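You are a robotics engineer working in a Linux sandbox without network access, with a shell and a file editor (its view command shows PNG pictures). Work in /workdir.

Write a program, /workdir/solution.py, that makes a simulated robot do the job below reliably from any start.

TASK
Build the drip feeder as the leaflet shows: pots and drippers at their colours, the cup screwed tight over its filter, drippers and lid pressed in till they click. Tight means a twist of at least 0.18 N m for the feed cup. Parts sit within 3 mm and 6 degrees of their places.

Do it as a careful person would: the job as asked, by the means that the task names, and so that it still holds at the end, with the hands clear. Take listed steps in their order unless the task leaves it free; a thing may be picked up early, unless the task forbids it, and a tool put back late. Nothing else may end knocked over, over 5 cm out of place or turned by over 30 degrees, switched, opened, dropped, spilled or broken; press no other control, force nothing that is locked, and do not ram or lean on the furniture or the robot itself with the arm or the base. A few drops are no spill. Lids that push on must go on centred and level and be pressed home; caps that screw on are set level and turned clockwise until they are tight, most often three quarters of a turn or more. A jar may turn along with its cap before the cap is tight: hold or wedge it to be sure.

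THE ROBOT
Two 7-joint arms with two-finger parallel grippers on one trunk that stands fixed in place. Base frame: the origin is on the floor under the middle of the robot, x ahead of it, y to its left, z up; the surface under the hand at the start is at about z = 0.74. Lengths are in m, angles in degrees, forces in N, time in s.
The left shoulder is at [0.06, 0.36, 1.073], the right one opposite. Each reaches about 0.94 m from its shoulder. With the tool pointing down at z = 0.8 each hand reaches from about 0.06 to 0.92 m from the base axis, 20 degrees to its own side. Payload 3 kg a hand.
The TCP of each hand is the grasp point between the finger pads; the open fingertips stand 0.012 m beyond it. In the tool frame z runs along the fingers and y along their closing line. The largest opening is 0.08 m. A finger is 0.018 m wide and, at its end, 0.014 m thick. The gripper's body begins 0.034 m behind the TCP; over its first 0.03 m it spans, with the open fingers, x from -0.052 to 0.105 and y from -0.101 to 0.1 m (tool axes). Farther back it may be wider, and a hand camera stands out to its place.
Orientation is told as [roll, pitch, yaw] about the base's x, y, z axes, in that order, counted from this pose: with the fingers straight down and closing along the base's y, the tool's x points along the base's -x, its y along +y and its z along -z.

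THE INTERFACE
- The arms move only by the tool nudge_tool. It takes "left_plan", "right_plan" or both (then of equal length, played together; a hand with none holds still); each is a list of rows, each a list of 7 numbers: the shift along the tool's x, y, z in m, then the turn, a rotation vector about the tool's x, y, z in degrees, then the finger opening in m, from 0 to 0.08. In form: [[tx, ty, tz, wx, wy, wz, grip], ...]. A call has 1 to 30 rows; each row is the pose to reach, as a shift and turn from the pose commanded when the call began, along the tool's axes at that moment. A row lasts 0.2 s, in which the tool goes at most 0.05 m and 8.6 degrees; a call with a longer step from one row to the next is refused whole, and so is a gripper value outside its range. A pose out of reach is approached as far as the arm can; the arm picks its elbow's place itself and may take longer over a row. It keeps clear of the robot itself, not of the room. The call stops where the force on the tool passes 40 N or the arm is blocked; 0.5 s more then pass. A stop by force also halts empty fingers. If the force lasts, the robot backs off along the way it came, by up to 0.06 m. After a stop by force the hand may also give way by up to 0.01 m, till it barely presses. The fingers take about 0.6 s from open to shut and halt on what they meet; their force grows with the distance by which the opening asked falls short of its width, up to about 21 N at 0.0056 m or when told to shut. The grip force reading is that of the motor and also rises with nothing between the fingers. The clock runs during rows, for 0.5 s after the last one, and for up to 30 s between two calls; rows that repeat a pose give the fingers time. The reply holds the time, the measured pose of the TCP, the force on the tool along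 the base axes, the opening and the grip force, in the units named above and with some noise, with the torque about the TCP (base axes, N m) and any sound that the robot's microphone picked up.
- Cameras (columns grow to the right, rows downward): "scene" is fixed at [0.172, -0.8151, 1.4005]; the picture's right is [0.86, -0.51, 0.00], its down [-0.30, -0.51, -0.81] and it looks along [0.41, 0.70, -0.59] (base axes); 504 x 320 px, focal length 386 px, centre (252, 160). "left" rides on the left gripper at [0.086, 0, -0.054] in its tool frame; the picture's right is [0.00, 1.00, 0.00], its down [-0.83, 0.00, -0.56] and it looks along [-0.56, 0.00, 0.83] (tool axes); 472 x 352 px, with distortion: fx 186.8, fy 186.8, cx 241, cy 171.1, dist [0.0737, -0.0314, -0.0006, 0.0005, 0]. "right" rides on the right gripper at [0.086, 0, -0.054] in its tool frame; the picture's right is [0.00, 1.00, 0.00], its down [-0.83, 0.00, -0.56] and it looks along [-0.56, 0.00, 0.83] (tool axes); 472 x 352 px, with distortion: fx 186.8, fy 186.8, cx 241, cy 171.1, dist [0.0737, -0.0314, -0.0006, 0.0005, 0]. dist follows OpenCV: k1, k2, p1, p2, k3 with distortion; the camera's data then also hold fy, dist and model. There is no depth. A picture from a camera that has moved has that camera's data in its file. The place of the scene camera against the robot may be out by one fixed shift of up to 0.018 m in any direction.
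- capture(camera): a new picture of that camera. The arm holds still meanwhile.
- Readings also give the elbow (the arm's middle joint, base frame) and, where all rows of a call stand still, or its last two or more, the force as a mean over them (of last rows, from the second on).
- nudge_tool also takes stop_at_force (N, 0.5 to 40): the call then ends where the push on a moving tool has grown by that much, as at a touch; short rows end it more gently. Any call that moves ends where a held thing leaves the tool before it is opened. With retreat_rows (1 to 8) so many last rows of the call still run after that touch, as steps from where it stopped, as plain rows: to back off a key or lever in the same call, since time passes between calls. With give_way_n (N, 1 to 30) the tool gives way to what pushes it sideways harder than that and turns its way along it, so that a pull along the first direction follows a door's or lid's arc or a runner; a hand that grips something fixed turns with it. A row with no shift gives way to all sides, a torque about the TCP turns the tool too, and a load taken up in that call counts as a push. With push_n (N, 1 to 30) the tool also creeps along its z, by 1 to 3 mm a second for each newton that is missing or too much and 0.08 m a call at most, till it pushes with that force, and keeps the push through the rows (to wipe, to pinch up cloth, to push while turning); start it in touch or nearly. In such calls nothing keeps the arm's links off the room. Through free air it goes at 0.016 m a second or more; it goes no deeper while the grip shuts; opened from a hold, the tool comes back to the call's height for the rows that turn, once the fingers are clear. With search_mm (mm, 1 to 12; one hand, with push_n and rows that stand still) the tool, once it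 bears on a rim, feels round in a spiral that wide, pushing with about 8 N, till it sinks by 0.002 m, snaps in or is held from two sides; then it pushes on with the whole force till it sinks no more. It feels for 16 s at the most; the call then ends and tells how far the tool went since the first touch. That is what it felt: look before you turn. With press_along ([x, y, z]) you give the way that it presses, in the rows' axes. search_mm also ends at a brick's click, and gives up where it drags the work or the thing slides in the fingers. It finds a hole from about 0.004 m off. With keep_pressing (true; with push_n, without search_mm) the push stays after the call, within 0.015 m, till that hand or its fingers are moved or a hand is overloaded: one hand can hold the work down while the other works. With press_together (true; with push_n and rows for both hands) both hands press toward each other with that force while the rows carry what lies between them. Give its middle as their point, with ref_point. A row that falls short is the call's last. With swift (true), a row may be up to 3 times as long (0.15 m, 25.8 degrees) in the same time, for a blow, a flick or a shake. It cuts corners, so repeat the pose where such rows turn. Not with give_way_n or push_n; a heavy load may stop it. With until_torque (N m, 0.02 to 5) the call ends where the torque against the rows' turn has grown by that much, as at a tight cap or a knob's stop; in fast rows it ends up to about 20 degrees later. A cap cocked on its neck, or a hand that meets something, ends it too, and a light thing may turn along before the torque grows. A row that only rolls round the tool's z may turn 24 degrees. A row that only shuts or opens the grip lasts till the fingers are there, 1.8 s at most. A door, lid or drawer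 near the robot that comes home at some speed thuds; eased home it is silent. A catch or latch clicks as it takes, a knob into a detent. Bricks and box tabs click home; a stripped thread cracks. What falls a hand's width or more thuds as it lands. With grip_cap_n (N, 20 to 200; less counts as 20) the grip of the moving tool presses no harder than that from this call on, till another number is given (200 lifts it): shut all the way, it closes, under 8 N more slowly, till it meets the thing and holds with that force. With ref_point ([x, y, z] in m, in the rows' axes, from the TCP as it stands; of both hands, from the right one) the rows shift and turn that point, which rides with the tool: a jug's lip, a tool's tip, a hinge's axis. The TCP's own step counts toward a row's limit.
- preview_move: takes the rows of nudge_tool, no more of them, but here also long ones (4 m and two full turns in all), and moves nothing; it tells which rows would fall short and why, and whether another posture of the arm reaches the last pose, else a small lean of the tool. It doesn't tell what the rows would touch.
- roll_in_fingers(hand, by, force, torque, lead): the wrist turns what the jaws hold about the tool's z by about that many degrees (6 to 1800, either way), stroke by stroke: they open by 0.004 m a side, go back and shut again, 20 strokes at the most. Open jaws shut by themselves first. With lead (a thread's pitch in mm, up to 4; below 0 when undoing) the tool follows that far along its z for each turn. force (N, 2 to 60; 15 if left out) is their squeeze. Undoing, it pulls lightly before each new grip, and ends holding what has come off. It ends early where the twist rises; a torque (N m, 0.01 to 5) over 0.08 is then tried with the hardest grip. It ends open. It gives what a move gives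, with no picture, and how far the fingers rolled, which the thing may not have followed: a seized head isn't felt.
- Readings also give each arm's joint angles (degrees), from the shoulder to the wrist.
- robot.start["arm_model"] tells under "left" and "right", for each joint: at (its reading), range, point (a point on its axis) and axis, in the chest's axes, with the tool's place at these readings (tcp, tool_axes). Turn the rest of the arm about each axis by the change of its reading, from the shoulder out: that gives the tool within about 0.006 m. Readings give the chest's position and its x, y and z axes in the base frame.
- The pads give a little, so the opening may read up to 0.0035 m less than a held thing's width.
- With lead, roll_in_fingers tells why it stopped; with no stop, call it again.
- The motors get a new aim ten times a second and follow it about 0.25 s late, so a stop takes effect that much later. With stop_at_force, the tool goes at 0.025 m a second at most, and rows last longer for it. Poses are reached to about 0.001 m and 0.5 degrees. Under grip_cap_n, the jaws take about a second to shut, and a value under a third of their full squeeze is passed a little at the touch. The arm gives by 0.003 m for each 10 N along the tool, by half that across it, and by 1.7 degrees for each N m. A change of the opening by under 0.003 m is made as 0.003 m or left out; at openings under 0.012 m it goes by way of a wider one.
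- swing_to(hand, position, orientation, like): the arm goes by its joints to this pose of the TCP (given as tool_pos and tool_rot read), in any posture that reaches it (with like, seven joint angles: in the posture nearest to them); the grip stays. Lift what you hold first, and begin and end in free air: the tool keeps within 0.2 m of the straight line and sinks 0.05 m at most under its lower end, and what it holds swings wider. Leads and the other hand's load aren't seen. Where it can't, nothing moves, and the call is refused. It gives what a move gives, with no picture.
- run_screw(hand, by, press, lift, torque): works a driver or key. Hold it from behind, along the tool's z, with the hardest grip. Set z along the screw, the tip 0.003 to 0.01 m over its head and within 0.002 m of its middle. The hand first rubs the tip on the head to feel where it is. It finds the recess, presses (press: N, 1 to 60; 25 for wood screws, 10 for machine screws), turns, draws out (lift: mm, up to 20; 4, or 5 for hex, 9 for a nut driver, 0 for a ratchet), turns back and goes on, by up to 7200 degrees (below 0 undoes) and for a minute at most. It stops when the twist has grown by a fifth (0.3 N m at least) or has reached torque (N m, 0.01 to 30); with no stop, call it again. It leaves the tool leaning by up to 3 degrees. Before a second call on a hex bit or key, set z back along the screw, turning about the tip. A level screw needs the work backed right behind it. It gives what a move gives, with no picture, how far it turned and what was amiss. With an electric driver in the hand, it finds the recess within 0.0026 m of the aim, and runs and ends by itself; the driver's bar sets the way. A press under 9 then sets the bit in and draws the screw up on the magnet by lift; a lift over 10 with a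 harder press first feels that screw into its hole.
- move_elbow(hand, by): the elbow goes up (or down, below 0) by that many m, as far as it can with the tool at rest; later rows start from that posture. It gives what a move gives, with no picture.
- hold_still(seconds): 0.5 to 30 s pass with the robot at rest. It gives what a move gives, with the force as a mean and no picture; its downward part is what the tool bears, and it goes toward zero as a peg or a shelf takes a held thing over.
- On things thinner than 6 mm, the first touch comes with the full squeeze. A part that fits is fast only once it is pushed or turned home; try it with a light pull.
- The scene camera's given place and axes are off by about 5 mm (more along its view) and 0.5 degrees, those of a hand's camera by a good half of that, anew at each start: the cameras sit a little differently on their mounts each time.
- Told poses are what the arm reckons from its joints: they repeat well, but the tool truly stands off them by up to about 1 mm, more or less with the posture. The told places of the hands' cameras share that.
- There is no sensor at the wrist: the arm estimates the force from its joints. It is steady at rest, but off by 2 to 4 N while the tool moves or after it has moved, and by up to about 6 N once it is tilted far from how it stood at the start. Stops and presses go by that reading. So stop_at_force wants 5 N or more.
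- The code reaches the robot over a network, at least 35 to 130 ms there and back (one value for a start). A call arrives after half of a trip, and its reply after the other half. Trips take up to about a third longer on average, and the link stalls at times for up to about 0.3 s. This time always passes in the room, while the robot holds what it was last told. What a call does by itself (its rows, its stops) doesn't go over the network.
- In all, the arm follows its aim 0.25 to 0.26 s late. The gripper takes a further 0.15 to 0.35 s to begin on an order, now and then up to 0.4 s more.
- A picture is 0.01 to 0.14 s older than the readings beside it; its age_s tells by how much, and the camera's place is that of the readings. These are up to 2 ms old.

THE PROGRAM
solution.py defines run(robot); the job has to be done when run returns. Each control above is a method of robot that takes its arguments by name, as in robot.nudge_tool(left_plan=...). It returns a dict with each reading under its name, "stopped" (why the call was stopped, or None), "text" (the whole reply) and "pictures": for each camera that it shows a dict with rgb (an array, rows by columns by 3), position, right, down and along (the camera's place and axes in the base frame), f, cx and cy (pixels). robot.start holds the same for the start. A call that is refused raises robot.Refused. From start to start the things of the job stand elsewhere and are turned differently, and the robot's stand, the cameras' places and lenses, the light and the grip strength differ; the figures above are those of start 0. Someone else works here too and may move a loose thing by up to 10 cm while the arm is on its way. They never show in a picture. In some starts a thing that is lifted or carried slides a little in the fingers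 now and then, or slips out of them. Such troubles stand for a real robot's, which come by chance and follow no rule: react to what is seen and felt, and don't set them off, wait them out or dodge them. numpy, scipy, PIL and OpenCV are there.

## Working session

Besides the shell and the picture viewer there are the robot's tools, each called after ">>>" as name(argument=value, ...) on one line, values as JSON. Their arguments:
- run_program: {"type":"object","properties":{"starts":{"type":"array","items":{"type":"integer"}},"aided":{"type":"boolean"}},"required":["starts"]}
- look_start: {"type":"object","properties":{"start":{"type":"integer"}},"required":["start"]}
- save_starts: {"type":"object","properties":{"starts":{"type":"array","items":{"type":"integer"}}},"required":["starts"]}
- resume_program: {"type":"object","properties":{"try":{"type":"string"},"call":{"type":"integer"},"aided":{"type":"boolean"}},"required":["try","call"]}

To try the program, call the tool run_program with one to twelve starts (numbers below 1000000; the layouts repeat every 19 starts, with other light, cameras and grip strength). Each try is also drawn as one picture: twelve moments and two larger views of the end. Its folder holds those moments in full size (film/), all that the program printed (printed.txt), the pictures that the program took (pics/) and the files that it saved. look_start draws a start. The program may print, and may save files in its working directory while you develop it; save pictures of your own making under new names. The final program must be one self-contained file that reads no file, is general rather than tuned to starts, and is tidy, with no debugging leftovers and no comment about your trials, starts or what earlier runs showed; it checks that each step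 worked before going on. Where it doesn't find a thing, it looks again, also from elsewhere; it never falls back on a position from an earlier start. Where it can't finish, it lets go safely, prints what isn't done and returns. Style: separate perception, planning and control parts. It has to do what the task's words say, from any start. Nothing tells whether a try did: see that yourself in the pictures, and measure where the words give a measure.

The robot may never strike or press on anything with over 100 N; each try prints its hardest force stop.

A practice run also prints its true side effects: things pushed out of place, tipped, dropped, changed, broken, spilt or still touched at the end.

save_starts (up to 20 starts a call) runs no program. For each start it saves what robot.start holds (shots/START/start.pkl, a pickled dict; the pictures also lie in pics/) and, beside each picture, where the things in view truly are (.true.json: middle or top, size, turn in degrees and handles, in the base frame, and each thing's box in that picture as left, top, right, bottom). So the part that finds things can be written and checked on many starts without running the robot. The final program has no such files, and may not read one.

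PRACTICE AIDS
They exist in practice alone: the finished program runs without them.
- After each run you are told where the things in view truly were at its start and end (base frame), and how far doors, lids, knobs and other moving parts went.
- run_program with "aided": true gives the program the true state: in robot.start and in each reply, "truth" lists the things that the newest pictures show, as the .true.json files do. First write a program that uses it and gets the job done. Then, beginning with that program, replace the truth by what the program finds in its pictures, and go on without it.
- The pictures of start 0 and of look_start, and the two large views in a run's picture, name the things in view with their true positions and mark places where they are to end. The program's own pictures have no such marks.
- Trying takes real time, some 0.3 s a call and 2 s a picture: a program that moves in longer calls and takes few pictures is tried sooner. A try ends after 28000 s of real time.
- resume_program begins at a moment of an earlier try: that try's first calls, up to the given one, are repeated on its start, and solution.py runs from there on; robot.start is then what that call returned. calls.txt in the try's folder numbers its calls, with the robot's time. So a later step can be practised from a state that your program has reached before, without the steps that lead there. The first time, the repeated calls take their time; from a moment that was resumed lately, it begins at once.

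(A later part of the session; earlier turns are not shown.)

```bash
cd /workdir; cat dev/parts/p2_models.py; cat dev/dbg.py
```

```text
# ======================================================================================
# Models of the things and of the hand
# ======================================================================================
# A paint names the colour that a solid shows; None stands for a part whose look is unclear.

COLOURS = ("red", "green", "yellow")
TABLE_Z, BOARD_THICKNESS, STAND_THICKNESS = 0.74, 0.009, 0.024
SLOTS = (0.085, 0.0, -0.085)        # sockets, labels and dripper ports, along the stand and the rail
POSTS = (0.14, -0.14)
SOCKET_X, LABEL_X, PORT_X, BOARD_X = -0.016, -0.049, 0.06, 0.062
SOCKET_DEPTH, RAIL_HEIGHT, PIPE_Z = 0.016, 0.080, 0.019
DRIPPER_SEAT, FILTER_SEAT, CUP_SEAT, LID_SEAT = -0.007, 0.014, 0.022, 0.082
THREAD_START = 0.006                # how far above its seat the cup rests before it is screwed down
THREAD_PITCH_MM = 3.0
FINGERTIP = 0.012                   # how far the fingers reach beyond the TCP


def disc(z, radius, paint, frame=None):
    return Cone(z, z + 0.0002, radius, paint, frame)


def mouth(z, outer, inner):
    """The flat rim of a tube and the opening within it."""
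    return [disc(z, outer, "bright"), disc(z + 0.0001, inner, "hollow")]


def pot_shape(colour):
    return Shape([Cone(0.0, 0.014, (0.0193, 0.0195), colour), Cone(0.014, 0.042, (0.0195, 0.0252), colour),
                  Cone(0.042, 0.0507, 0.0268, colour), Cone(0.0507, 0.076, (0.006, 0.015), None)],
                 [disc(0.0507, 0.024, None), Cone(0.062, 0.078, (0.018, 0.022), None)])


def dripper_shape(colour):
    return Shape([Cone(0.0, 0.0075, (0.0007, 0.0049), "black"), Cone(0.0075, 0.0343, 0.0049, "black"),
                  Cone(0.0343, 0.0475, 0.0105, colour)])


def filter_shape():
    return Shape([Cone(0.0, 0.019, 0.0114, "grey"), Cone(0.019, 0.029, 0.017, "grey")], mouth(0.029, 0.017, 0.0086))


def cup_shape():
    return Shape([Cone(0.0, 0.028, 0.0219, "grey"), Cone(0.028, 0.036, (0.0219, 0.0291), "grey"),
                  Cone(0.036, 0.0895, 0.0291, "grey")], mouth(0.0895, 0.0291, 0.0258))


def lid_shape():
    return Shape([Cone(0.0, 0.0095, (0.0232, 0.0245), "orange"), Cone(0.0095, 0.0115, 0.0287, "orange"),
                  Cone(0.0115, 0.028, 0.009, "orange")])


def rail_shape():
    """The origin lies under the middle port; y runs along the pipe and x toward the cup's port."""
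    solids = [Cone(-0.14, 0.14, 0.0074, "blue", shift(z=PIPE_Z) @ turn(x=90)),
              Cone(0.0, PORT_X, 0.0074, "blue", shift(z=PIPE_Z) @ turn(y=90)),
              Cone(0.0085, 0.034, 0.017, "blue", shift(x=PORT_X))]
    solids += [Cone(0.0, 0.0265, 0.0105, "blue", shift(y=y)) for y in POSTS]
    solids += [Cone(0.0093, 0.0266, 0.0111, "blue", shift(y=y)) for y in SLOTS]
    marks = [Cone(0.0195, 0.0245, 0.0114, None, shift(y=y)) for y in SLOTS]
    marks += [disc(0.0266, 0.0048, "hollow", shift(y=y)) for y in SLOTS] + [disc(0.034, 0.012, "hollow", shift(x=PORT_X))]
    return Shape(solids, marks)


def stand_shape(labels):
    """The origin lies on the top face, midway between the end posts; x points away from the labels."""
    solids = [Slab((-0.060, 0.077), (-0.16, 0.16), (-STAND_THICKNESS, 0.0), "mahogany"),
              Cone(0.0, RAIL_HEIGHT, 0.007, None, shift(x=PORT_X))]
    for y in POSTS:
        solids += [Cone(0.0, RAIL_HEIGHT, 0.007, None, shift(y=y)),
                   Cone(RAIL_HEIGHT, RAIL_HEIGHT + 0.012, 0.0045, None, shift(y=y))]
    marks = [Slab((-0.0077, 0.0077), (-0.0251, 0.0251), (0.0, 0.0002), paint, shift(LABEL_X, y))
             for y, paint in zip(SLOTS, labels)]
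    marks += [disc(0.0, 0.0205, "hollow", shift(SOCKET_X, y)) for y in SLOTS]
    return Shape(solids, marks)


def board_shape():
    """The origin lies in the middle of the top face; the studs are the drippers' holders."""
    holders = [Cone(0.0, 0.024, 0.013, "brown", shift(x, y)) for x, y in ((-0.02, 0.22), (-0.02, -0.22), (-0.1, -0.3))]
    return Shape([Slab((-0.15, 0.15), (-0.36, 0.36), (-BOARD_THICKNESS, 0.0), "tan"), *holders])


def leaflet_shape():
    """With a margin all round; the origin lies in the middle of the lower front edge."""
    return Shape([Box((-0.006, 0.04), (-0.22, 0.22), (0.0, 0.29), "print", turn(y=20))])


@lru_cache(maxsize=None)
def finger_shape(opening):
    solids, marks = [], []
    for frame in (shift(y=opening / 2), turn(z=180) @ shift(y=opening / 2)):
        solids += [Box((-0.0095, 0.0095), (0.001, 0.009), (-0.0056, 0.0084), "black", frame),
                   Box((-0.0095, 0.0095), (0.009, 0.014), (-0.0056, 0.0084), "metal", frame),
                   Box((-0.009, 0.009), (-0.003, 0.003), (-0.026, 0.0), "metal", frame @ shift(0, 0.0115, -0.005) @ turn(x=28)),
                   Box((-0.0105, 0.0105), (0.012, 0.027), (-0.036, -0.025), None, frame)]
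        marks += [Box((-0.009, 0.009), (-0.001, 0.001), (-0.005, 0.008), None, frame)]
    return Shape(solids, marks)


def balls(x, y, z, radius):
    """Balls, as rows of x, y, z and radius, that fill a box."""
    axes = [spaced(low + radius, high - radius, 1.1 * radius) if high - low > 2.2 * radius else [(low + high) / 2]
            for low, high in (x, y, z)]
    return np.array([(*centre, radius) for centre in itertools.product(*axes)])


def finger_balls(opening):
    """Points on the outside of the fingers, in the tool frame, as balls of no size."""
    section = [(0.0, 0.012), (0.007, 0.012), (0.014, 0.012), (0.014, 0.008), (0.0, 0.004), (0.014, 0.004), (0.014, 0.0),
               (0.0, -0.005), (0.014, -0.005), (0.019, -0.013), (0.024, -0.021), (0.027, -0.028)]
    return np.array([(x, side * (opening / 2 + y), z, 0.0)
                     for y, z in section for x in (-0.009, 0.0, 0.009) for side in (-1, 1)])


PALM_BALLS = np.vstack([
    balls((-0.024, 0.024), (-0.104, 0.104), (-0.058, -0.033), 0.012),
    balls((-0.034, 0.034), (-0.106, 0.106), (-0.115, -0.045), 0.034),
    balls((-0.056, -0.025), (-0.019, 0.019), (-0.085, -0.041), 0.010),
    balls((0.070, 0.112), (-0.020, 0.020), (-0.090, -0.043), 0.013),
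    balls((0.030, 0.090), (-0.015, 0.015), (-0.105, -0.075), 0.015),
    balls((-0.050, 0.050), (-0.050, 0.050), (-0.290, -0.090), 0.050),
    balls((0.015, 0.085), (-0.070, 0.070), (-0.170, -0.110), 0.030)])


@dataclass(eq=False)
class Thing:
    name: str
    shape: Shape
    paint: str = None           # the paint that it is sought by
    pose: np.ndarray = None     # None while its place is not known
    rests: tuple = (0,)         # tilts at which it lies still on a level surface
    round: bool = False         # whether a turn about its own z leaves it the same

    @property
    def middle(self):
        return carry(self.pose, self.shape.middle)

    @property
    def axis(self):
        return self.pose[:3, 2]

    @property
    def heights(self):
        z = carry(self.pose, self.shape.skin)[:, 2]
        return z.min(), z.max()

    def at(self, pose):
        return replace(self, pose=pose)


@dataclass
class Site:
    """A place on a part that the pads can close on, along y of its frame; the tool may lean about that line."""
    frame: np.ndarray
    width: float
    cost: float = 0.0
    steepest: float = 180.0     # the largest lean with which the part can be fitted
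    leans: range = range(-170, 181, 10)


@dataclass(eq=False)
class Part(Thing):
    sites: tuple = ()
    base: Thing = None          # what it is fitted to
    seat: np.ndarray = None     # its pose there, in the frame of the base
    depth: float = 0.0          # how far it goes into or over the base
    drop: float = 0.0           # how far above its seat it may be let go
    stands: bool = True         # whether it stays upright on the table
    fitted: bool = False
    lost_at: np.ndarray = None  # where it was last
    decoys: tuple = ()          # places where something else may have been taken for it

    @property
    def home(self):
        return self.base.pose @ self.seat

    def lose(self, point):
        self.pose, self.lost_at = None, point


def pot_part(colour, stand, slot):
    sites = Site(shift(z=0.0455), 0.0536), Site(shift(z=0.029), 0.047, 3.0)
    return Part(colour + " pot", pot_shape(colour), colour, None, (0, 80, 180), True, sites,
                stand, shift(SOCKET_X, slot, -SOCKET_DEPTH), SOCKET_DEPTH, 0.004)


def rail_part(stand):
    sites = [Site(shift(0.027, 0.0, PIPE_Z) @ turn(z=yaw), 0.0155) for yaw in (0, 180)]
    sites += [Site(shift(PORT_X, 0.0, 0.025) @ turn(z=yaw), 0.034, 1.5) for yaw in range(0, 360, 45)]
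    sites += [Site(shift(0.0, y, PIPE_Z) @ turn(y=roll) @ turn(z=yaw), 0.0155, 30 * abs(y))
              for y in (0.035, -0.035, 0.055, -0.055) for roll in range(-30, 31, 15) for yaw in (90, -90)]
    return Part("rail", rail_shape(), "blue", None, (0, 180), False, tuple(sites),
                stand, shift(z=RAIL_HEIGHT) @ turn(y=-1.0), 0.012, 0.0)


def dripper_part(colour, rail, slot):
    sites = (Site(shift(z=0.041), 0.0212), Site(shift(z=0.047), 0.0212, 1.0), Site(shift(z=0.023), 0.0098, 2.0, -1),
             Site(shift(0.012, 0.0, 0.041) @ turn(x=90), 0.0132, 4.0, -1, range(90, 91)))
    return Part(colour + " dripper", dripper_shape(colour), colour, None, (0, 77, 180), True, sites,
                rail, shift(0.0, slot, DRIPPER_SEAT), 0.034, 0.012, False)


def filter_part(rail):
    sites = Site(shift(z=0.0255), 0.034), Site(shift(z=0.01), 0.0235, 2.0, -1)
    return Part("filter", filter_shape(), "grey", None, (0, 75, 180), True, sites,
                rail, shift(PORT_X, 0.0, FILTER_SEAT), 0.020, 0.008)


def cup_part(rail):
    sites = Site(shift(z=0.075), 0.058, 0.0, 1), Site(shift(z=0.06), 0.058, 0.0, -1)
    return Part("cup", cup_shape(), "grey", None, (0, 90, 180), True, sites,
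                rail, shift(PORT_X, 0.0, CUP_SEAT), 0.021, 0.0)


def lid_part(cup):
    sites = Site(shift(z=0.021), 0.018, 0.0, 31), Site(shift(z=0.0105), 0.0574, 5.0, -1)
    return Part("lid", lid_shape(), "orange", None, (0, 141, 180), True, sites, cup, shift(z=LID_SEAT), 0.007, 0.0)




# ---- dev wrapper: log to log.txt, pictures of fits to fit_*.jpg
import pickle as _pk, time as _t, builtins as _b
_LOG=[]; _S={'n':0,'truth':{},'t0':_t.time(),'clock':0}; _PICS=[]
def _log(*a):
    _LOG.append(f"[{_S['n']} {_S['clock']:.0f}s] "+' '.join(str(x) for x in a)); open('log.txt','a').write(_LOG[-1]+'\n')
def print(*a):
    _log('PRINT',*a)
    if not str(a[0]).startswith('fitted'): _b.print(*a)
def _r(x,k=1e3,d=1): return str((np.asarray(x,float)*k).round(d).tolist()).replace(' ','')
_REC=[]
def _rec(kind,thing,views,others,**k): _REC.append(dict(kind=kind,name=thing.name,pose=thing.pose,views=[v.n for v in views],others=[(o.name,o.pose) for o in others],truth=dict(_S['truth']),**k))
def _tr(name):
    for n,t in _S['truth'].items():
        if all(w in n for w in name.split()) and (name!='cup' or 'lid' not in n) and 'centre' in t: return t
def _err(p):
    t=_tr(p.name)
    return '' if t is None or p.pose is None else f"ERR{_r(p.middle-t['centre'])} tilt {angle_between(p.axis,UP):.1f}/{t.get('tilt')}"
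_call=Hands.call
def _c(self,name,mover,aim,**a):
    _S['n']+=1
    try: return _call(self,name,mover,aim,**a)
    finally:
        r=self.readings; _S['clock']=r.get('clock',0)
        for t in r.get('truth') or []: _S['truth'][t['name']]=t
        h=a.get('hand') or ('left' if 'left_plan' in a else 'right')
        ex=[l.replace('the force on the tool changed by as much as was asked','TOUCH').split('; the commanded')[0][:220] for l in r.get('text','').split('\n') if not l.startswith(('left','right','chest','clock','stops so'))]
        o={k:v for k,v in a.items() if k in('stop_at_force','push_n','by')}
        if ex: _log('   ',name[:5],*o.values(),r[h+'_tool_pos'],r[h+'_force'],r[h+'_grip_width'],*ex)
Hands.call=_c
_pic=Hands.picture
def _p(self,hand):
    _S['n']+=1; p=_pic(self,hand); return p
Hands.picture=_p
_view=Pilot.view
def _v(self,hand):
    v=_view(self,hand); v.n=_S['n']; v.hand=hand; v.opening=round(self.hands.width(hand),4)
    if _S['truth']: self.hands.pause(hand)
    _PICS.append(dict(n=v.n,hand=hand,told=v.told,opening=v.opening,png=cv2.imencode('.png',v.rgb.clip(0,255).round().astype(np.uint8))[1])); _S.setdefault('cams',{})[hand]=v.camera; return v
Pilot.view=_v
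def _draw(tag,things,v,others=()):
    sc=2; im=cv2.resize((255*(v.rgb.clip(0,255)/255)**.75).astype(np.uint8),None,fx=sc,fy=sc,interpolation=cv2.INTER_CUBIC)
    for t in things:
        try: e=Edges(t,v,[o for o in others if o.name!=t.name],2)
        except Exception: continue
        for a,tr,u in zip(v.project(carry(t.pose,e.points)),e.trust,e.support()):
            cv2.circle(im,tuple(int(c) for c in ((a+.5)*sc-.5).round()),1,(0,255,0) if u>.5 else (255,0,255) if tr>.3 else (0,128,255),-1)
    cv2.imwrite(f"fit_{v.n:03d}_{tag}.jpg",im[:,:,::-1])
_fp=fit_pose; _LAST=[]
def fit_pose(*a,**k):
    f=_fp(*a,**k); _LAST.append(f); del _LAST[:-4]; return f
_fh=fit_held
def fit_held(part,view,held):
    _rec('held',part.at(view.tool@held),[view],()); h=_fh(part,view,held); d=h@shift(*part.shape.middle); d0=held@shift(*part.shape.middle)
    _log('  held',part.name,'shares',_r([f.share for f in _LAST[-2:]],1,2),'d',_r((d-d0)[:3,3]),_r(rotation_vector(h@inverse(held)),1),_err(part.at(view.tool@h)))
    _draw('held',[part.at(view.tool@h)],view); return h
_rm=Scene.remeasure
def _rem(self,thing,views,spreads,hidden_by=()):
    _rec('base',thing,views,[*self.known(thing),*hidden_by]); p0=thing.pose; ok=_rm(self,thing,views,spreads,hidden_by); f=_LAST[-1] if _LAST[-1].share>_LAST[-2].share+.02 else _LAST[-2]
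    _log('  remeasure',thing.name,ok,round(f.share,2),round(f.seen,2),_r((f.pose-p0)[:3,3]),_r(rotation_vector(f.pose@inverse(p0)),1),_err(thing) if thing.name not in('board','stand') else _r(thing.pose[:3,3]))
    if thing.name!='board': _draw('base',[thing.at(f.pose),*hidden_by],views[-1],[*self.known(),*hidden_by])
    return ok
Scene.remeasure=_rem
_se=Scene.seated
def _sea(self,part,views):
    _rec('seat',part.at(part.home),views,self.known(part)); ok=_se(self,part,views); f=_LAST[-2 if part.name in('rail','filter') else -1]
    _log('  seated',part.name,ok,round(f.share,2),round(f.seen,2),_r(part.at(f.pose).middle-part.at(part.home).middle),round(misplacement(part,f.pose)[1],1),_err(part.at(part.home)))
    if not ok: _draw('seat'+part.name.replace(' ',''),[part.at(f.pose)],views[0],self.known())
    return ok
Scene.seated=_sea
_st=settle
def settle(thing,views,others,*a):
    f=_st(thing,views,others,*a)
    if not a: _rec('settle',thing,views,others); _log('  settle',thing.name,round(f.share,2),f.doubt,_r(thing.at(f.pose).middle-thing.middle),_err(thing.at(f.pose))); _draw('part',[thing.at(f.pose)],views[-1],others)
    return f
_sr=search
def search(thing,views,others):
    f=_sr(thing,views,others)
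    _log(' search',thing.name,None if f is None else f"{f.share:.2f} {_r(thing.at(f.pose).middle,1,3)} {angle_between(f.pose[:3,2],UP):.0f} {_err(thing.at(f.pose))}")
    _rec('search',thing,views,others,found=None if f is None else f.pose)
    return f
_pt=plan_transfer
def plan_transfer(arms,part,*a,**k):
    t0=_t.time(); t=_pt(arms,part,*a,**k)
    _log('PLAN',part.name,'NONE' if np.isinf(t.cost) else f"{t.pick.hand} c{t.cost:.1f} tilt{angle_between(t.pick.tool[:3,2],-UP):.0f} lean{angle_between(t.grasp.frames[0,0,:3,2],-UP):.0f} w{t.grasp.widths[0]*1e3:.0f}/{t.pick.opening*1e3:.0f} final={t.final}",f'{_t.time()-t0:.1f}s'); return t
_ps=plan_sweep
def plan_sweep(arms,part,*a):
    t0=_t.time(); s=_ps(arms,part,*a); _log('SWEEP',part.name,None if s is None else (s.stance.hand,round(s.stance.cost,1),_r(s.stance.tool[:3,3]),_r(s.stance.tool[:3,2],1,2),_r(s.way)),f'{_t.time()-t0:.1f}s'); return s
_pr=plan_route
def plan_route(arm,start,goal,*a):
    try: return _pr(arm,start,goal,*a)
    except Trouble: _log('  NOROUTE',_r(np.degrees(start),1,0),_r(np.degrees(goal),1,0)); raise
_sw=Hands.swing
def _swg(self,hand,goal,posture):
    try: _sw(self,hand,goal,posture)
    except Trouble as e: _log('  NOSWING',hand,e,_r(np.degrees(self.posture(hand)),1,0),_r(np.degrees(posture),1,0)); raise
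    d=np.degrees(np.abs(self.posture(hand)-posture)).max()
    if d>12: _log('  posture off',hand,_r(np.degrees(self.posture(hand)),1,0),_r(np.degrees(posture),1,0))
Hands.swing=_swg
_cg=Pilot.carry_gently
def _cgg(self,hand,posture):
    ok=_cg(self,hand,posture); _log('      carry',ok,_r(self.hands.tool(hand)[:3,3],1,3),_r(np.degrees(self.hands.posture(hand)-posture),1,0)); return ok
Pilot.carry_gently=_cgg
_cal=calibrate
def calibrate(views,*a):
    r=_cal(views,*a); e=views[0].camera.error; _log('calibrate',_r(e[:3,3]),_r(rotation_vector(e),1,2),round(r[1],2),_r(r[0][:3,3]),_r(views[0].camera.balance,1,2)); return r
_run=run
def run(robot):
    for t in robot.start.get('truth') or []: _S['truth'][t['name']]=t
    try: _run(robot)
    finally:
        _log('END real',round(_t.time()-_S['t0']),'cpu',round(_t.process_time()),'MB',__import__('resource').getrusage(0).ru_maxrss//1024)
        _pk.dump(dict(rec=_REC,start={k:v for k,v in robot.start.items() if k!='truth'},cams={h:(c.error,c.balance) for h,c in _S['cams'].items()},views={v['n']:v for v in _PICS}),open('rec.pkl','wb'))
_mv=Hands.slide
def _m(self,hand,goal,speed,**o):
    r=_mv(self,hand,goal,speed,**o); d=self.tool(hand)-goal
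    if not r: _log('      slide miss',_r(d[:3,3]),_r(rotation_vector(self.tool(hand)@inverse(goal)),1,2),*o.values())
    return r
Hands.slide=_m
_dp=Hands.dip
def _dip(self,hand,tool,floor,hop):
    _dp(self,hand,tool,floor,hop); _log('    dip',_r(tool[:3,3]),_r((self.tool(hand)-tool)[2,3]+.0035),_r(floor),self.readings[hand+'_force'],self.readings[hand+'_ft_torque'])
Hands.dip=_dip
_wg=Hands.wiggle
def _wig(self,hand,way):
    t=self.tool(hand); _wg(self,hand,way); _log('    wiggle',_r((self.tool(hand)-t)[:3,3]))
Hands.wiggle=_wig
_gl=Hands.glide
def _gli(self,hand,tools):
    ok=_gl(self,hand,tools)
    if not ok: _log('    glide off',_r((self.tool(hand)-tools[-1])[:3,3]),_r(rotation_vector(self.tool(hand)@inverse(tools[-1])),1))
    return ok
Hands.glide=_gli
_go=Scene.gone
def _gone(self,part,view,correct=False):
    m=part.middle; g=_go(self,part,view,correct); f=_LAST[-1]
    if g or np.linalg.norm(part.middle-m)>.003: _log('    gone',part.name,g,round(f.share,2),_r(part.middle-m),_err(part))
    return g
Scene.gone=_gone
```

```bash
cd /workdir; cat dev/parts/p6_plan.py; cat dev/lg.sh; cat dev/dips.py
```

```text
SPINS = np.array([turn(z=angle) for angle in range(0, 360, 15)])
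PAD_OFFSETS = (0.0, 0.002), (0.0, 0.006), (0.0, 0.008), (0.0035, 0.006), (-0.0035, 0.006)   # of a site, in tool x and z


@dataclass
class Grasps:
    """Ways to hold a part. Each has a row of tool poses, in the part's frame, that its roundness makes alike."""
    frames: np.ndarray
    widths: np.ndarray
    costs: np.ndarray
    fitting: np.ndarray     # whether the part can be put into its seat when held so

    def __getitem__(self, chosen):
        return Grasps(self.frames[chosen], self.widths[chosen], self.costs[chosen], self.fitting[chosen])


def all_grasps(part):
    spins = SPINS if part.round else SPINS[:1]
    rows = [(spins @ site.frame @ turn(y=lean) @ FINGERS_DOWN @ shift(-x, 0.0, -z), site.width,
             site.cost + (z / 0.008) ** 3 + 100 * abs(x), abs(lean) <= site.steepest)
            for site in part.sites for lean in site.leans for x, z in PAD_OFFSETS]
    return Grasps(*map(np.array, zip(*rows)))


def single_grasp(part, held, width):
    """The grasp in which a part has a given pose in the tool frame."""
    frames = (SPINS if part.round else SPINS[:1]) @ inverse(held)
    return Grasps(frames[None], np.array([width]), np.zeros(1), np.ones(1, bool))


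def from_above(part, height, width):
    """The grasp with the tool straight over a round part, at a height above its foot."""
    return single_grasp(part, inverse(shift(z=height) @ FINGERS_DOWN), width)


def turns_between(poses, pose):
    """The angle from each of a stack of poses to one pose."""
    return np.degrees(np.arccos(np.clip(((poses[..., :3, :3] * pose[:3, :3]).sum(axis=(-1, -2)) - 1) / 2, -1, 1)))


@dataclass
class Stance:
    """How a hand stands at its work."""
    hand: str
    cost: float
    tool: np.ndarray
    opening: float
    rise: float             # how far above its pose the part is let go
    hover: np.ndarray
    posture: np.ndarray     # of the arm as it hovers


class Station:
    """A part at one pose, with the cost for each hand to take or leave it there in each grasp.

    A grasp that has been chosen already is given slack: it may have that much less room, and is known to suit the part.
    """

    def __init__(self, arms, part, grasps, things, drop=0.0, slack=0.0):
        self.part, self.hands, self.tools, self.slack = part, list(arms), part.pose @ grasps.frames, slack
        self.openings, self.rises = np.zeros((2, *self.tools.shape[:2]))
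        upward = self.tools[..., 2, :3].clip(-1, 1)
        lean, roll = np.degrees(np.arccos(-upward[..., 2])), np.degrees(np.arcsin(np.abs(upward[..., 1])))
        costs = np.where((lean < 85) & (roll < 40), (lean / 35) ** 2 + (roll / 25) ** 2, np.inf)
        costs += self.fit_fingers(np.isfinite(costs), grasps.widths, things, drop)
        self.tools[..., 2, 3] += self.rises
        for height in 0.0, STROKE / 2, STROKE:
            live = np.isfinite(costs)
            crowded = crowding(things + self.own(0.0), raised(self.tools[live], height), PALM_BALLS, 0.003 - slack, 0.02)
            costs[live] += crowded if height == 0 else np.where(np.isfinite(crowded), 0.0, np.inf)

        live, shape = np.isfinite(costs), (len(arms), *costs.shape)
        self.costs, self.hovers, self.postures = np.full(shape, np.inf), np.zeros((*shape, 4, 4)), np.zeros((*shape, 7))
        for number, arm in enumerate(arms.values() if live.any() else ()):
            *hovering, strain = arm.reach_down(self.tools[live], things, slack)
            self.hovers[number, live], self.postures[number, live] = hovering
            for tool in arm.mishaps:
                near = np.abs(self.tools[live] - tool)[:, :3, 3].max(axis=1) < 0.012
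                strain += 6 * (near & (turns_between(self.tools[live], tool) < 20))
            self.costs[number, live] = costs[live] + strain

    def own(self, rise):
        return [] if self.slack else [self.part.at(raised(self.part.pose, rise))]

    def fit_fingers(self, live, widths, things, drop):
        """Chooses how far the fingers open and how far above its pose the part is let go; gives the cost."""
        best, least = np.full(live.shape, np.inf), 0.001 - self.slack
        for width, margin, rise in itertools.product(set(widths), (0.007, 0.003), np.arange(0.0, drop + 0.001, 0.004)):
            chosen, opening = live & (widths == width)[:, None], min(width + 2 * margin, 0.08)
            fingers, costs = finger_balls(opening), np.full(live.shape, np.inf)
            costs[chosen] = crowding(things, raised(self.tools[chosen], rise),
                                     np.vstack([fingers, finger_balls(width - 0.002)]), least, 0.008)
            costs += 80 * rise + 200 * (0.007 - margin)
            for height in 0.0, 0.012, 0.026, STROKE:
                better = costs < best
                clear = crowding(things + self.own(rise), raised(self.tools[better], rise + height), fingers, least, 0.002)
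                costs[better] += np.where(np.isfinite(clear), 0.0, np.inf)
            better = costs < best
            best[better], self.openings[better], self.rises[better] = costs[better], opening, rise
        return best

    def stance(self, number=0, grasp=0, near=None):
        """The best stance of a hand in a grasp; with `near`, one that the tool reaches from there with little turn."""
        costs = self.costs[number, grasp]
        if near is not None:
            turns = turns_between(self.tools[grasp], near)
            costs = np.where(turns < 35, costs + turns / 10, np.inf)
        best = grasp, costs.argmin()
        return Stance(self.hands[number], costs.min(), self.tools[best], self.openings[best], self.rises[best],
                      self.hovers[number][best], self.postures[number][best])


def grasp_cost(arms, part, things):
    """The cost of the easiest grasp of a part."""
    grasps = all_grasps(part)
    return (Station(arms, part, grasps, things).costs.min(axis=(0, 2)) + grasps.costs).min()


@dataclass
class Transfer:
    """A part is taken in a grasp and set down at a goal, which is its seat if the transfer is final."""
    cost: float
    pick: Stance = None
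    grasp: Grasps = None
    goal: np.ndarray = None
    final: bool = False


def best_transfer(grasps, start, end, final):
    usable = grasps.fitting | (not final)
    costs = start.costs.min(axis=2) + end.costs.min(axis=2) + np.where(usable, grasps.costs, np.inf)
    number, grasp = np.unravel_index(costs.argmin(), costs.shape)
    return Transfer(costs[number, grasp], start.stance(number, grasp), grasps[[grasp]], end.part.pose, final)


def free_spots(part, board, things, count):
    """Roomy places on the table in front of the board, near a part."""
    points = carry(board.pose, level_grid([-0.22, -0.28], np.arange(-0.3, 0.31, 0.05), 0.0).reshape(-1, 3))
    room = np.min([np.linalg.norm((points - thing.middle)[:, :2], axis=1) - thing.shape.reach
                   for thing in things if isinstance(thing, Part)] + [np.full(len(points), 0.13)], axis=0)
    worth = np.where(room > min(part.shape.reach, 0.06) + 0.02, room, -np.inf)
    worth, spots = worth - 0.15 * np.linalg.norm(points - part.middle, axis=1) + 0.2 * points[:, 0], []
    while len(spots) < count and np.isfinite(worth.max()):
        spots.append(points[worth.argmax()])
        worth[np.linalg.norm(points - spots[-1], axis=1) < 0.14] = -np.inf
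    return spots


def stopovers(part, board, things):
    """Pairs of a pose in which a part may be let go on the table and the pose in which it then lies."""
    for spot, bearing in itertools.product(free_spots(part, board, things, 2), range(0, 360, 45)):
        if part.stands and (bearing == 0 or not part.round):
            yield (resting(part, spot, TABLE_Z, 0, bearing),) * 2
        if part.round:
            rest = resting(part, spot, TABLE_Z, part.rests[1], bearing)
            yield rest, rest
            if angle_between(part.axis, UP) > part.rests[1] + 60:
                yield resting(part, spot, TABLE_Z, part.rests[1] + 30, bearing), rest


def plain_releases(part, held, board, things):
    """Poses on the table for a held part with the tool straight down, however the part then leans."""
    for spot, yaw in itertools.product(free_spots(part, board, things, 3), (0, 60, -60)):
        tool = shift(*spot) @ turn(z=yaw) @ FINGERS_DOWN
        yield raised(tool @ held, TABLE_Z - min(part.at(tool @ held).heights[0], spot[2] - FINGERTIP - 0.002))


def plan_transfer(arms, part, board, things, aside=False):
    """The next transfer of a part: to its seat, or to a stopover if that is much easier or it is to go aside."""
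    grasps = all_grasps(part)
    start, best = Station(arms, part, grasps, things), Transfer(np.inf)
    if not np.isfinite(start.costs).any():
        return best
    if not aside:
        seat = Station(arms, part.at(part.home), grasps, things, part.drop)
        best = best_transfer(grasps, start, seat, True)
    for release, rest in stopovers(part, board, things) if best.cost > 7 else ():
        stop = Station(arms, part.at(release), grasps, things)
        first = best_transfer(grasps, start, stop, False)
        if first.cost < best.cost and not aside:
            stop = stop if rest is release else Station(arms, part.at(rest), grasps, things)
            first.cost += min(best_transfer(grasps, stop, seat, True).cost, 60 + angle_between(rest[:3, 2], UP))
        best = min(best, first, key=lambda transfer: transfer.cost)
    return best


@dataclass
class Sweep:
    """A level stroke of the shut fingers, from a stance along a way."""
    stance: Stance
    way: np.ndarray


SWEEP_ATTITUDES = np.array([turn(z=side) @ turn(y=lean) @ turn(z=yaw - side) @ FINGERS_DOWN
                            for lean, side in [(0, 0), *itertools.product((18, 35), range(0, 360, 60))]
                            for yaw in range(0, 360, 30)])


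def sweeps_along(arms, part, ahead, length, things):
    """For each hand, its best stroke that pushes a part so far ahead, on a line through or near its middle."""
    fingers, across, way = finger_balls(0.0), np.cross(UP, ahead), (length + 0.008) * ahead
    body, skin = np.vstack([fingers, PALM_BALLS]), carry(part.pose, part.shape.skin) - part.middle
    tips, starts, costs = carry(SWEEP_ATTITUDES, fingers[fingers[:, 2] > -0.01, :3]), [], []
    for aside in 0.0, 0.005, -0.005, 0.01, -0.01:
        behind = (skin[np.abs(skin @ across - aside) < 0.018] @ ahead).min() - (tips @ ahead).max(axis=1) - 0.004
        starts.append(shift(*(part.middle + aside * across)) @ SWEEP_ATTITUDES)
        starts[-1][:, :3, 3] += np.outer(behind, ahead)
        starts[-1][:, 2, 3] = part.heights[0] + 0.004 - tips[..., 2].min(axis=1)
        costs.append(200 * abs(aside) + 6 * (1 + SWEEP_ATTITUDES[:, 2, 2]))
    tools, costs = np.vstack(starts), np.concatenate(costs)
    stops = [(share * way, things) for share in np.linspace(0, 1, 7)] + [(way + STROKE * UP, things)]
    for offset, near in stops + [(height * UP, [*things, part]) for height in (0.001, STROKE / 2, STROKE)]:
        live = np.isfinite(costs)
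        costs[live] += crowding(near, shift(*offset) @ tools[live], body, 0.001, 0.008) / 2
    chosen = np.argsort(costs)[:min(60, np.isfinite(costs).sum())]
    for hand, arm in arms.items() if len(chosen) else ():
        hovers, postures, strain = arm.reach_down(tools[chosen], things)
        total = costs[chosen] + strain + arm.solve(shift(*way) @ tools[chosen], postures)[1]
        best = total.argmin()
        if np.isfinite(total[best]):
            yield Sweep(Stance(hand, total[best], tools[chosen][best], 0.0, 0.0, hovers[best], postures[best]), way)


def plan_sweep(arms, part, things):
    """The stroke that best pushes a hemmed-in part to where it can be grasped; None if there is none."""
    skin, found = carry(raised(part.pose, 0.002), part.shape.skin), [(np.inf, None)]
    for bearing, length in itertools.product(range(0, 360, 15), (0.035, 0.07)):
        ahead = turn(z=bearing)[:3, 0]
        passing = skin + np.outer(spaced(0.0, length, 0.007)[1:], ahead)[:, None]
        scrape = max(0.0, -gaps(things, passing, np.zeros(len(skin)), 0.01).min())
        sweeps = list(sweeps_along(arms, part, ahead, length, things)) if scrape < 0.005 else []
        if sweeps:
            after = 600 * scrape - 15 * length + grasp_cost(arms, part.at(shift(*length * ahead) @ part.pose), things)
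            found += [(sweep.stance.cost + after, sweep) for sweep in sweeps]
    return min(found, key=lambda entry: entry[0])[1]


def plan_route(arm, start, goal, body, things, laden):
    """Postures that lead from one posture to another with a body kept clear: straight, or else higher and nearer.

    An empty hand also keeps well above the table; a laden one stays low, so that nothing can fall far.
    """
    routes = []
    for height, farthest in [(0.0, 1.0), *itertools.product((0.92, 0.97, 1.02, 1.07, 1.11), (1.0, 0.62, 0.5))]:
        corners = np.array([start, *arm.lifted(np.array([start, goal]), height, farthest), goal])
        postures = np.vstack([np.linspace(a, b, 6 + int(12 * np.abs(b - a).max())) for a, b in itertools.pairwise(corners)])
        tools = arm.forward(postures)[0]
        centres, way = carry(tools, body[:, :3]), tools[:, :3, 3]
        room = np.min([gaps(things, centres, body[:, 3], 0.04).min(axis=1), arm.forearm_gaps(postures, things),
                       CEILING + 0.07 - way[:, 2]], axis=0)
        headroom = (centres[..., 2] - body[:, 3]).min(axis=1) - CLUTTER_Z
        # Near its ends a route needs little more room than they have themselves.
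        away, cost = np.linalg.norm(way[:, None] - way[[0, -1]], axis=2), 0.05 * (len(corners) - 2)
        for weight, had in (100, room), (0 if laden else 15, headroom):
            wanted = (had[[0, -1]] - 0.2 * np.abs(had[[0, -1]]) + 0.3 * away).min(axis=1)
            cost += weight * np.maximum(np.minimum(wanted, 0.04) - had, 0.0).max()
        if room.min() >= min(0.005, room[[0, -1]].min() - 0.002):
            routes.append((cost + np.linalg.norm(np.diff(way, axis=0), axis=1).sum(), corners))
        if cost == 0:
            break
    if not routes:
        raise NoWay("no clear way was found for the arm")
    legs = itertools.pairwise(min(routes, key=lambda route: route[0])[1])
    return np.vstack([np.linspace(a, b, 2 + int(np.abs(b - a)[:6].max() / 0.9))[1:] for a, b in legs])


def plan_glides(arm, start, goal):
    """Runs of tool poses from one posture to another, each eased in and out and short enough for one call."""
    tools = arm.forward(np.linspace(start, goal, 31))[0]
    steps = inverse(tools[:-1]) @ tools[1:]
    rows = 30 * max(np.linalg.norm(steps[:, :3, 3], axis=1).max() / (0.2 * CARRYING_SPEED),
                    turns_between(steps, np.eye(4)).max() / 4.7, 0.1)
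    runs = int(np.ceil(rows / 30))
    for run in range(runs):
        yield arm.forward(start + np.outer((run + eased(int(np.ceil(rows / runs)))) / runs, goal - start))[0]


def likeliest_opening(aims, ends):
    """Where an opening most likely lies, from the aims of some dips and their ends on its rim or on its chamfer."""
    places = level_grid(*[np.linspace(-0.0045, 0.0045, 37)] * 2, 0.0).reshape(-1, 1, 3)
    rims = ends[:, 2] + np.maximum(0.0026 - np.linalg.norm((places - ends)[..., :2], axis=2), 0.0)
    misfits = np.log1p(((rims - rims.mean(axis=1, keepdims=True)) / 0.0007) ** 2) * 3
    tried = 5 * np.exp(-(np.linalg.norm(places - aims, axis=2) / 0.0007) ** 2)
    unlikely = ((rims.mean(axis=1) - 0.0005) / 0.001) ** 2 + (np.linalg.norm(places[:, 0], axis=1) / 0.0013) ** 2
    return places[((misfits + tried).sum(axis=1) + unlikely).argmin(), 0]


def plan_viewpoint(arm, camera, target, yaw, slant, distance, things):
    """A tool pose and posture from which a hand's camera looks down at a target, past its fingers; None if there is none."""
    offsets = np.array(list(itertools.product((0, 15, -15, 30, -30, 50, -50), (0, 8, 16, 24, 32), (0.0, 0.05))))
    tools = []
    for more_yaw, more_slant, farther in offsets:
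        tool = turn(z=yaw + more_yaw) @ turn(y=22 - slant - more_slant) @ FINGERS_DOWN
        aim = carry(tool @ camera.mount @ turn(x=12), (0.0, 0.0, distance + farther))
        tools.append(shift(*(target - aim)) @ tool)
    tools = np.array(tools)
    postures, costs = arm.solve(tools)
    costs += np.abs(offsets) @ (1 / 30, 1 / 10, 20) + np.where(tools[:, 2, 3] < CEILING, 0.0, np.inf)
    costs += crowding(things, tools, np.vstack([finger_balls(0.08), PALM_BALLS]), 0.03, 0.04)
    return (tools[costs.argmin()], postures[costs.argmin()]) if np.isfinite(costs.min()) else None


#!/bin/bash
# lg.sh run pattern before after
grep -v "remeasure board\|slide miss\|carry True" /workdir/runs/$1/log.txt | grep -m${5:-1} -B${3:-8} -A${4:-4} "$2" | cut -c1-170
import re,glob,sys,collections
out=collections.defaultdict(list)
for f in sorted(sum((glob.glob(f'/workdir/runs/{p}/log.txt') for p in sys.argv[1:]),[])):
    L=open(f).read().split('\n'); name=None; seq=None
    for l in L:
        m=re.search(r'held (.*) shares',l)
        if m: name=m.group(1).split()[-1]
        m=re.search(r'dip \S+ (\S+)',l)
        if m:
            if seq is None: seq=[]; out[name].append((f.split('/')[-2].replace('_start','/'),seq))
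            seq.append('d'+m.group(1)); continue
        if seq is None: continue
        if re.search('seated|PRINT|remeasure|roll_|settle',l):
            if 'PRINT' in l: seq.append(l.split('PRINT')[1][:40])
            seq=None; continue
        t=re.search(r'nudge ([\d.]+ )?\[([^\]]*)\] \[([^\]]*)\]',l)
        if t: seq.append(f"{float(t.group(1) or 0):.0f}N@{float(t.group(2).split(', ')[2])*1e3:.1f}"+('!' if 'snap' in l else ''))
        t=re.search(r'slide miss \[[^,]*,[^,]*,([^\]]*)\] \S+ (7|12|26|30|33).0',l)
        if t: seq.append(f"m{t.group(2)}:{t.group(1)}")
        if 'wiggle' in l: seq.append('W'+l.split('wiggle')[1].strip())
for k,v in out.items():
    print('==',k,len(v))
    for n,s in v: print('  ',n,' '.join(s))
```

```bash
cd /workdir; ls runs/027_start83 | head -30; grep -n "red dripper" runs/027_start83/log.txt | head -20; dev/lg.sh 027_start83 "stuck" 22 10 2
```

```text
calls.txt
film
film.png
fit_058_part.jpg
fit_061_part.jpg
fit_073_base.jpg
fit_073_held.jpg
fit_076_base.jpg
fit_076_held.jpg
fit_093_part.jpg
fit_107_part.jpg
fit_110_part.jpg
fit_122_base.jpg
fit_122_held.jpg
fit_125_base.jpg
fit_125_held.jpg
fit_146_part.jpg
fit_149_part.jpg
fit_160_base.jpg
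fit_160_held.jpg
fit_163_base.jpg
fit_163_held.jpg
fit_186_part.jpg
fit_189_part.jpg
fit_199_base.jpg
fit_199_held.jpg
fit_202_base.jpg
fit_202_held.jpg
fit_219_part.jpg
fit_243_part.jpg
9:[50 52s]  search red dripper 0.82 [0.733,0.19,0.757] 77 ERR[0.4,-0.9,-0.0] tilt 77.0/77
133:[211 323s] PLAN red dripper NONE 0.7s
134:[211 323s] SWEEP red dripper ('left', np.float64(1.8), '[777.5,178.0,768.4]', '[-0.15,-0.27,-0.95]', '[-41.5,11.1,0.0]') 14.1s
136:[220 344s]   settle red dripper 0.81 0.0 [-2.3,3.6,0.9] ERR[-0.2,2.0,0.7] tilt 77.0/77
144:[237 370s]  search red dripper 0.84 [0.729,0.192,0.757] 77 ERR[2.3,-0.4,-0.2] tilt 77.0/77
145:[237 370s] PLAN red dripper NONE 0.3s
146:[237 370s] SWEEP red dripper ('left', np.float64(1.5), '[771.0,180.4,768.3]', '[0.15,-0.27,-0.95]', '[-75.3,20.2,0.0]') 11.0s
148:[244 390s]   settle red dripper 0.77 0.0 [-1.7,3.6,0.9] ERR[0.6,3.1,0.6] tilt 77.0/77
157:[262 418s]  search red dripper 0.85 [0.724,0.197,0.757] 77 ERR[1.6,-0.9,0.0] tilt 77.0/77
158:[262 418s] PLAN red dripper NONE 0.6s
159:[262 418s] SWEEP red dripper ('left', np.float64(1.6), '[761.3,186.9,768.6]', '[0.15,-0.27,-0.95]', '[-75.3,20.2,0.0]') 7.6s
161:[269 434s]   settle red dripper 0.87 0.0 [-1.8,2.9,0.0] ERR[-0.2,1.9,0.0] tilt 77.0/77
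169:[286 462s]  search red dripper 0.85 [0.718,0.2,0.757] 77 ERR[1.3,-0.2,-0.2] tilt 77.0/77
170:[286 462s] PLAN red dripper left c11.3 tilt20 lean90 w13/27 final=False 9.6s
172:[294 478s]   settle red dripper 0.88 0.0 [-0.6,-0.5,0.8] ERR[0.7,-0.7,0.6] tilt 77.0/77
175:[297 482s]   settle red dripper 0.83 0.0 [-0.4,0.1,0.7] ERR[0.3,-0.6,1.3] tilt 77.0/77
184:[309 502s]   held red dripper shares [0.83,0.86] d [0.4,-0.5,-0.5] [1.3,0.1,-0.9] ERR[-1.3,1.5,0.6] tilt 78.4/79
190:[317 515s]   settle red dripper 0.9 0.0 [-6.2,5.8,-0.8] ERR[-1.0,0.5,0.6] tilt 77.0/77
191:[317 515s] PLAN red dripper left c4.3 tilt37 lean40 w21/35 final=True 4.9s
193:[323 525s]   settle red dripper 0.9 0.0 [3.2,-1.1,0.3] ERR[2.2,-0.5,0.8] tilt 77.0/77
[247 400s]     nudge 8.0 [0.7442, 0.191, 0.7724] [1.7, -1.0, 2.3] 0.0 stopped in row 13 (left hand): TOUCH
[262 418s]  search red dripper 0.85 [0.724,0.197,0.757] 77 ERR[1.6,-0.9,0.0] tilt 77.0/77
[262 418s] PLAN red dripper NONE 0.6s
[262 418s] SWEEP red dripper ('left', np.float64(1.6), '[761.3,186.9,768.6]', '[0.15,-0.27,-0.95]', '[-75.3,20.2,0.0]') 7.6s
[269 434s]   settle red dripper 0.87 0.0 [-1.8,2.9,0.0] ERR[-0.2,1.9,0.0] tilt 77.0/77
[272 445s]     nudge 8.0 [0.7337, 0.1971, 0.771] [1.1, -1.0, 1.4] 0.0 stopped in row 13 (left hand): TOUCH
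[286 462s]  search red dripper 0.85 [0.718,0.2,0.757] 77 ERR[1.3,-0.2,-0.2] tilt 77.0/77
[286 462s] PLAN red dripper left c11.3 tilt20 lean90 w13/27 final=False 9.6s
[294 478s]   settle red dripper 0.88 0.0 [-0.6,-0.5,0.8] ERR[0.7,-0.7,0.6] tilt 77.0/77
[297 482s]   settle red dripper 0.83 0.0 [-0.4,0.1,0.7] ERR[0.3,-0.6,1.3] tilt 77.0/77
[309 502s]   held red dripper shares [0.83,0.86] d [0.4,-0.5,-0.5] [1.3,0.1,-0.9] ERR[-1.3,1.5,0.6] tilt 78.4/79
[317 515s]   settle red dripper 0.9 0.0 [-6.2,5.8,-0.8] ERR[-1.0,0.5,0.6] tilt 77.0/77
[317 515s] PLAN red dripper left c4.3 tilt37 lean40 w21/35 final=True 4.9s
[323 525s]   settle red dripper 0.9 0.0 [3.2,-1.1,0.3] ERR[2.2,-0.5,0.8] tilt 77.0/77
[326 529s]   settle red dripper 0.88 0.0 [-0.1,-0.0,0.2] ERR[2.1,-0.6,1.0] tilt 77.0/77
[337 551s]   held red dripper shares [0.76,0.77] d [2.1,0.0,0.5] [-0.2,-0.1,0.2] ERR[0.9,3.5,-0.5] tilt 1.1/1
[337 551s]   remeasure rail True 0.76 0.69 [1.6,4.6,-0.8] [0.0,0.1,0.0] ERR[0.3,4.2,-0.3] tilt 0.8/1
[340 555s]   held red dripper shares [0.76,0.77] d [0.1,-0.0,-0.1] [-0.1,-0.1,0.1] ERR[0.6,4.3,-0.5] tilt 1.2/1
[340 555s]   remeasure rail True 0.65 0.58 [-0.3,0.1,0.1] [-0.1,-0.1,-0.0] ERR[-0.0,4.3,-0.2] tilt 0.9/1
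[342 559s]     dip [699.0,91.3,925.5] 0.3 -3.5 [1.9, -0.1, -0.3] [-0.06, 0.32, 0.2]
[343 561s]     nudge 7.0 [0.6996, 0.0905, 0.91] [2.0, 0.0, -0.9] 0.0205 stopped in row 7 (left hand): TOUCH
[344 563s]     nudge 12.0 [0.6995, 0.0907, 0.9101] [4.5, -2.2, 0.0] 0.0205 stopped in row 8 (left hand): TOUCH
[344 563s] PRINT red dripper: it stuck 12 mm over its seat
[350 570s]   held red dripper shares [0.64,0.7] d [-0.6,-0.2,0.9] [0.1,-0.4,-0.1] ERR[-1.0,3.3,-1.0] tilt 0.7/5
[350 570s]   remeasure rail True 0.77 0.58 [-1.0,-0.9,-0.1] [0.1,-0.0,0.1] ERR[-1.0,3.4,-0.4] tilt 0.9/1
[353 574s]   held red dripper shares [0.64,0.75] d [-1.1,0.1,0.7] [-0.1,-0.4,0.1] ERR[0.0,2.5,-0.6] tilt 1.0/5
[353 574s]   remeasure rail True 0.69 0.37 [-0.2,1.4,0.1] [0.4,-0.0,-0.2] ERR[-1.2,4.6,-0.3] tilt 0.9/1
[355 578s]     dip [696.9,93.8,926.5] -0.5 -3.5 [1.4, -1.7, 2.8] [-0.04, 0.02, 0.28]
[356 580s]     nudge 7.0 [0.6971, 0.094, 0.9129] [2.1, -1.0, 0.0] 0.0208 stopped in row 7 (left hand): TOUCH
[357 582s]     nudge 12.0 [0.6971, 0.0939, 0.9128] [2.0, -0.5, -0.4] 0.0208 stopped in row 8 (left hand): TOUCH
[357 582s] PRINT red dripper: it stuck 13 mm over its seat
[365 597s]   held red dripper shares [0.45,0.89] d [-0.9,-0.0,-0.1] [0.3,-12.1,-0.3] ERR[1.9,-0.1,2.3] tilt 64.9/66
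[369 605s]     nudge 7.0 [0.4974, -0.1349, 0.7555] [1.7, 0.5, 0.3] 0.0208 stopped in row 6 (left hand): TOUCH
[374 610s]   settle red dripper 0.83 0.0 [2.0,-0.9,-2.0] ERR[1.7,-0.7,0.3] tilt 77.0/77
[374 610s] PLAN red dripper right c4.3 tilt37 lean40 w21/35 final=True 4.0s
[383 626s]   settle red dripper 0.86 0.0 [-2.8,-0.6,0.4] ERR[-1.2,-1.3,0.7] tilt 77.0/77
[386 629s]   settle red dripper 0.83 0.0 [-0.1,0.1,0.4] ERR[-1.2,-1.2,1.1] tilt 77.0/77
[397 648s]   held red dripper shares [0.83,0.82] d [-0.5,-0.1,-0.4] [-0.0,-0.1,0.0] ERR[-0.9,-1.1,0.3] tilt 1.2/1
[397 648s]   remeasure rail False 0.17 0.07 [0.8,0.3,0.1] [0.2,0.1,0.2] ERR[277.8,226.6,113.7] tilt 0.9/5
[400 652s]   held red dripper shares [0.83,0.8] d [0.2,-0.0,-0.4] [0.1,-0.1,-0.1] ERR[-0.7,-1.1,0.4] tilt 1.3/1
[400 652s]   remeasure rail False 0.18 0.08 [0.1,-0.1,0.3] [-0.1,0.2,0.2] ERR[277.8,226.6,113.7] tilt 0.9/5
```

```bash
cd /workdir; python3 dev/dips.py '02[5-7]_*' | sed -n '/== dripper/,/== filter/p' | cut -c1-150
```

```text
== dripper 72
   025/57 d0.4 7N@901.3 m12:2.0
   025/57 d0.2 7N@913.7 m12:0.9
   025/57 d0.4 7N@918.0 m12:-0.3
   025/59 d0.6 m7:0.1
   025/59 d0.3 7N@923.9 m12:0.7
   025/59 d0.4 m7:-0.1
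   025/60 d0.2 m7:-0.2
   025/60 d0.5 m7:-0.1
   025/60 d0.3 7N@916.3 m12:0.5
   025/61 d0.8 7N@919.2 m12:0.5
   025/61 d0.1 7N@916.9 12N@916.2  green dripper: it stuck 16 mm over its 
   025/61 d0.2 7N@916.2 m12:1.8
   025/61 d0.0 7N@917.1 m12:0.5
   025/66 d-0.2 7N@900.3 m12:4.2
   025/66 d-0.3 m7:0.2
   025/66 d0.2 7N@900.6 m12:3.0
   026/59 d0.5 7N@919.2 m12:0.1
   026/59 d-0.2 m7:-0.2
   026/59 d0.1 m7:0.0
   026/67 d0.3 m7:1.4
   026/67 d0.2 m7:0.5
   026/67 d0.2 m7:0.6
   026/68 d-0.1 m7:0.3
   026/68 d0.1 7N@917.1 m12:-0.4
   026/68 d0.2 m7:0.6
   026/69 d0.0 m7:0.8
   026/69 d0.3 7N@915.4 m12:1.2
   026/69 d0.2 m7:-0.2
   026/70 d0.1 7N@907.2 12N@902.5
   026/70 d0.1 m7:0.4
   026/70 d0.2 m7:-0.0
   026/71 d0.8 7N@918.6 m12:1.0
   026/71 d-0.2 7N@903.2
   026/71 d5.1 d4.9 d5.2 d5.1 d5.2 d5.0 d4.4 d3.2 7N@913.6 12N@907.1
   026/72 d0.0 7N@917.4 12N@916.4  red dripper: it stuck 20 mm over its se
   026/72 d-0.4 7N@917.3 m12:0.9
   026/72 d0.2 m7:0.5
   026/72 d0.3 m7:0.5
   026/73 d0.3 7N@900.1 m12:3.8
   026/73 d-0.1 m7:0.2
   026/73 d0.6 m7:0.4
   027/74 d0.2 m7:0.6
   027/74 d0.1 m7:-0.3
   027/74 d0.5 7N@917.2 m12:0.4
   027/75 d5.4 d5.4 d4.3 d2.3 7N@913.2 m12:0.8
   027/75 d0.4 7N@928.3 m12:1.9
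   027/75 d3.9 d4.0 d2.3 d2.5 d1.8 m7:0.8
   027/76 d0.4 m7:0.8
   027/76 d0.3 7N@922.9 12N@909.8
   027/76 d0.2 7N@919.0 m12:0.2
   027/77 d0.5 7N@909.9 m12:2.0
   027/77 d0.2 7N@915.6 m12:0.5
   027/77 d-0.0 m7:-0.0
   027/78 d0.3 7N@919.9 12N@910.3  red dripper: it stuck 12 mm over its se
   027/78 d0.2 7N@919.6 12N@913.2  red dripper: it stuck 13 mm over its se
   027/78 d0.0 m7:0.2
   027/78 d-0.3 m7:0.6
   027/78 d0.5 7N@917.4 m12:-0.4
   027/79 d0.2 7N@913.3 m12:1.8
   027/79 d-0.3 7N@919.6 m12:-0.4
   027/79 d0.5 7N@920.1 m12:1.3
   027/80 d0.4 m7:-0.0
   027/80 d0.5 7N@900.8 m12:0.5
   027/80 d0.3 m7:0.2
   027/81 d-0.5 7N@900.4
   027/81 d0.9 7N@917.8 m12:1.5
   027/81 d-0.1 m7:0.4
   027/82 d-0.3 7N@919.5 m12:0.7
   027/82 d0.6 m7:-0.1
   027/82 d0.1 7N@906.5 12N@906.1
   027/83 d0.3 7N@910.0 12N@910.1  red dripper: it stuck 12 mm over its se
   027/83 d-0.5 7N@912.9 12N@912.8  red dripper: it stuck 13 mm over its se
== filter 24
```

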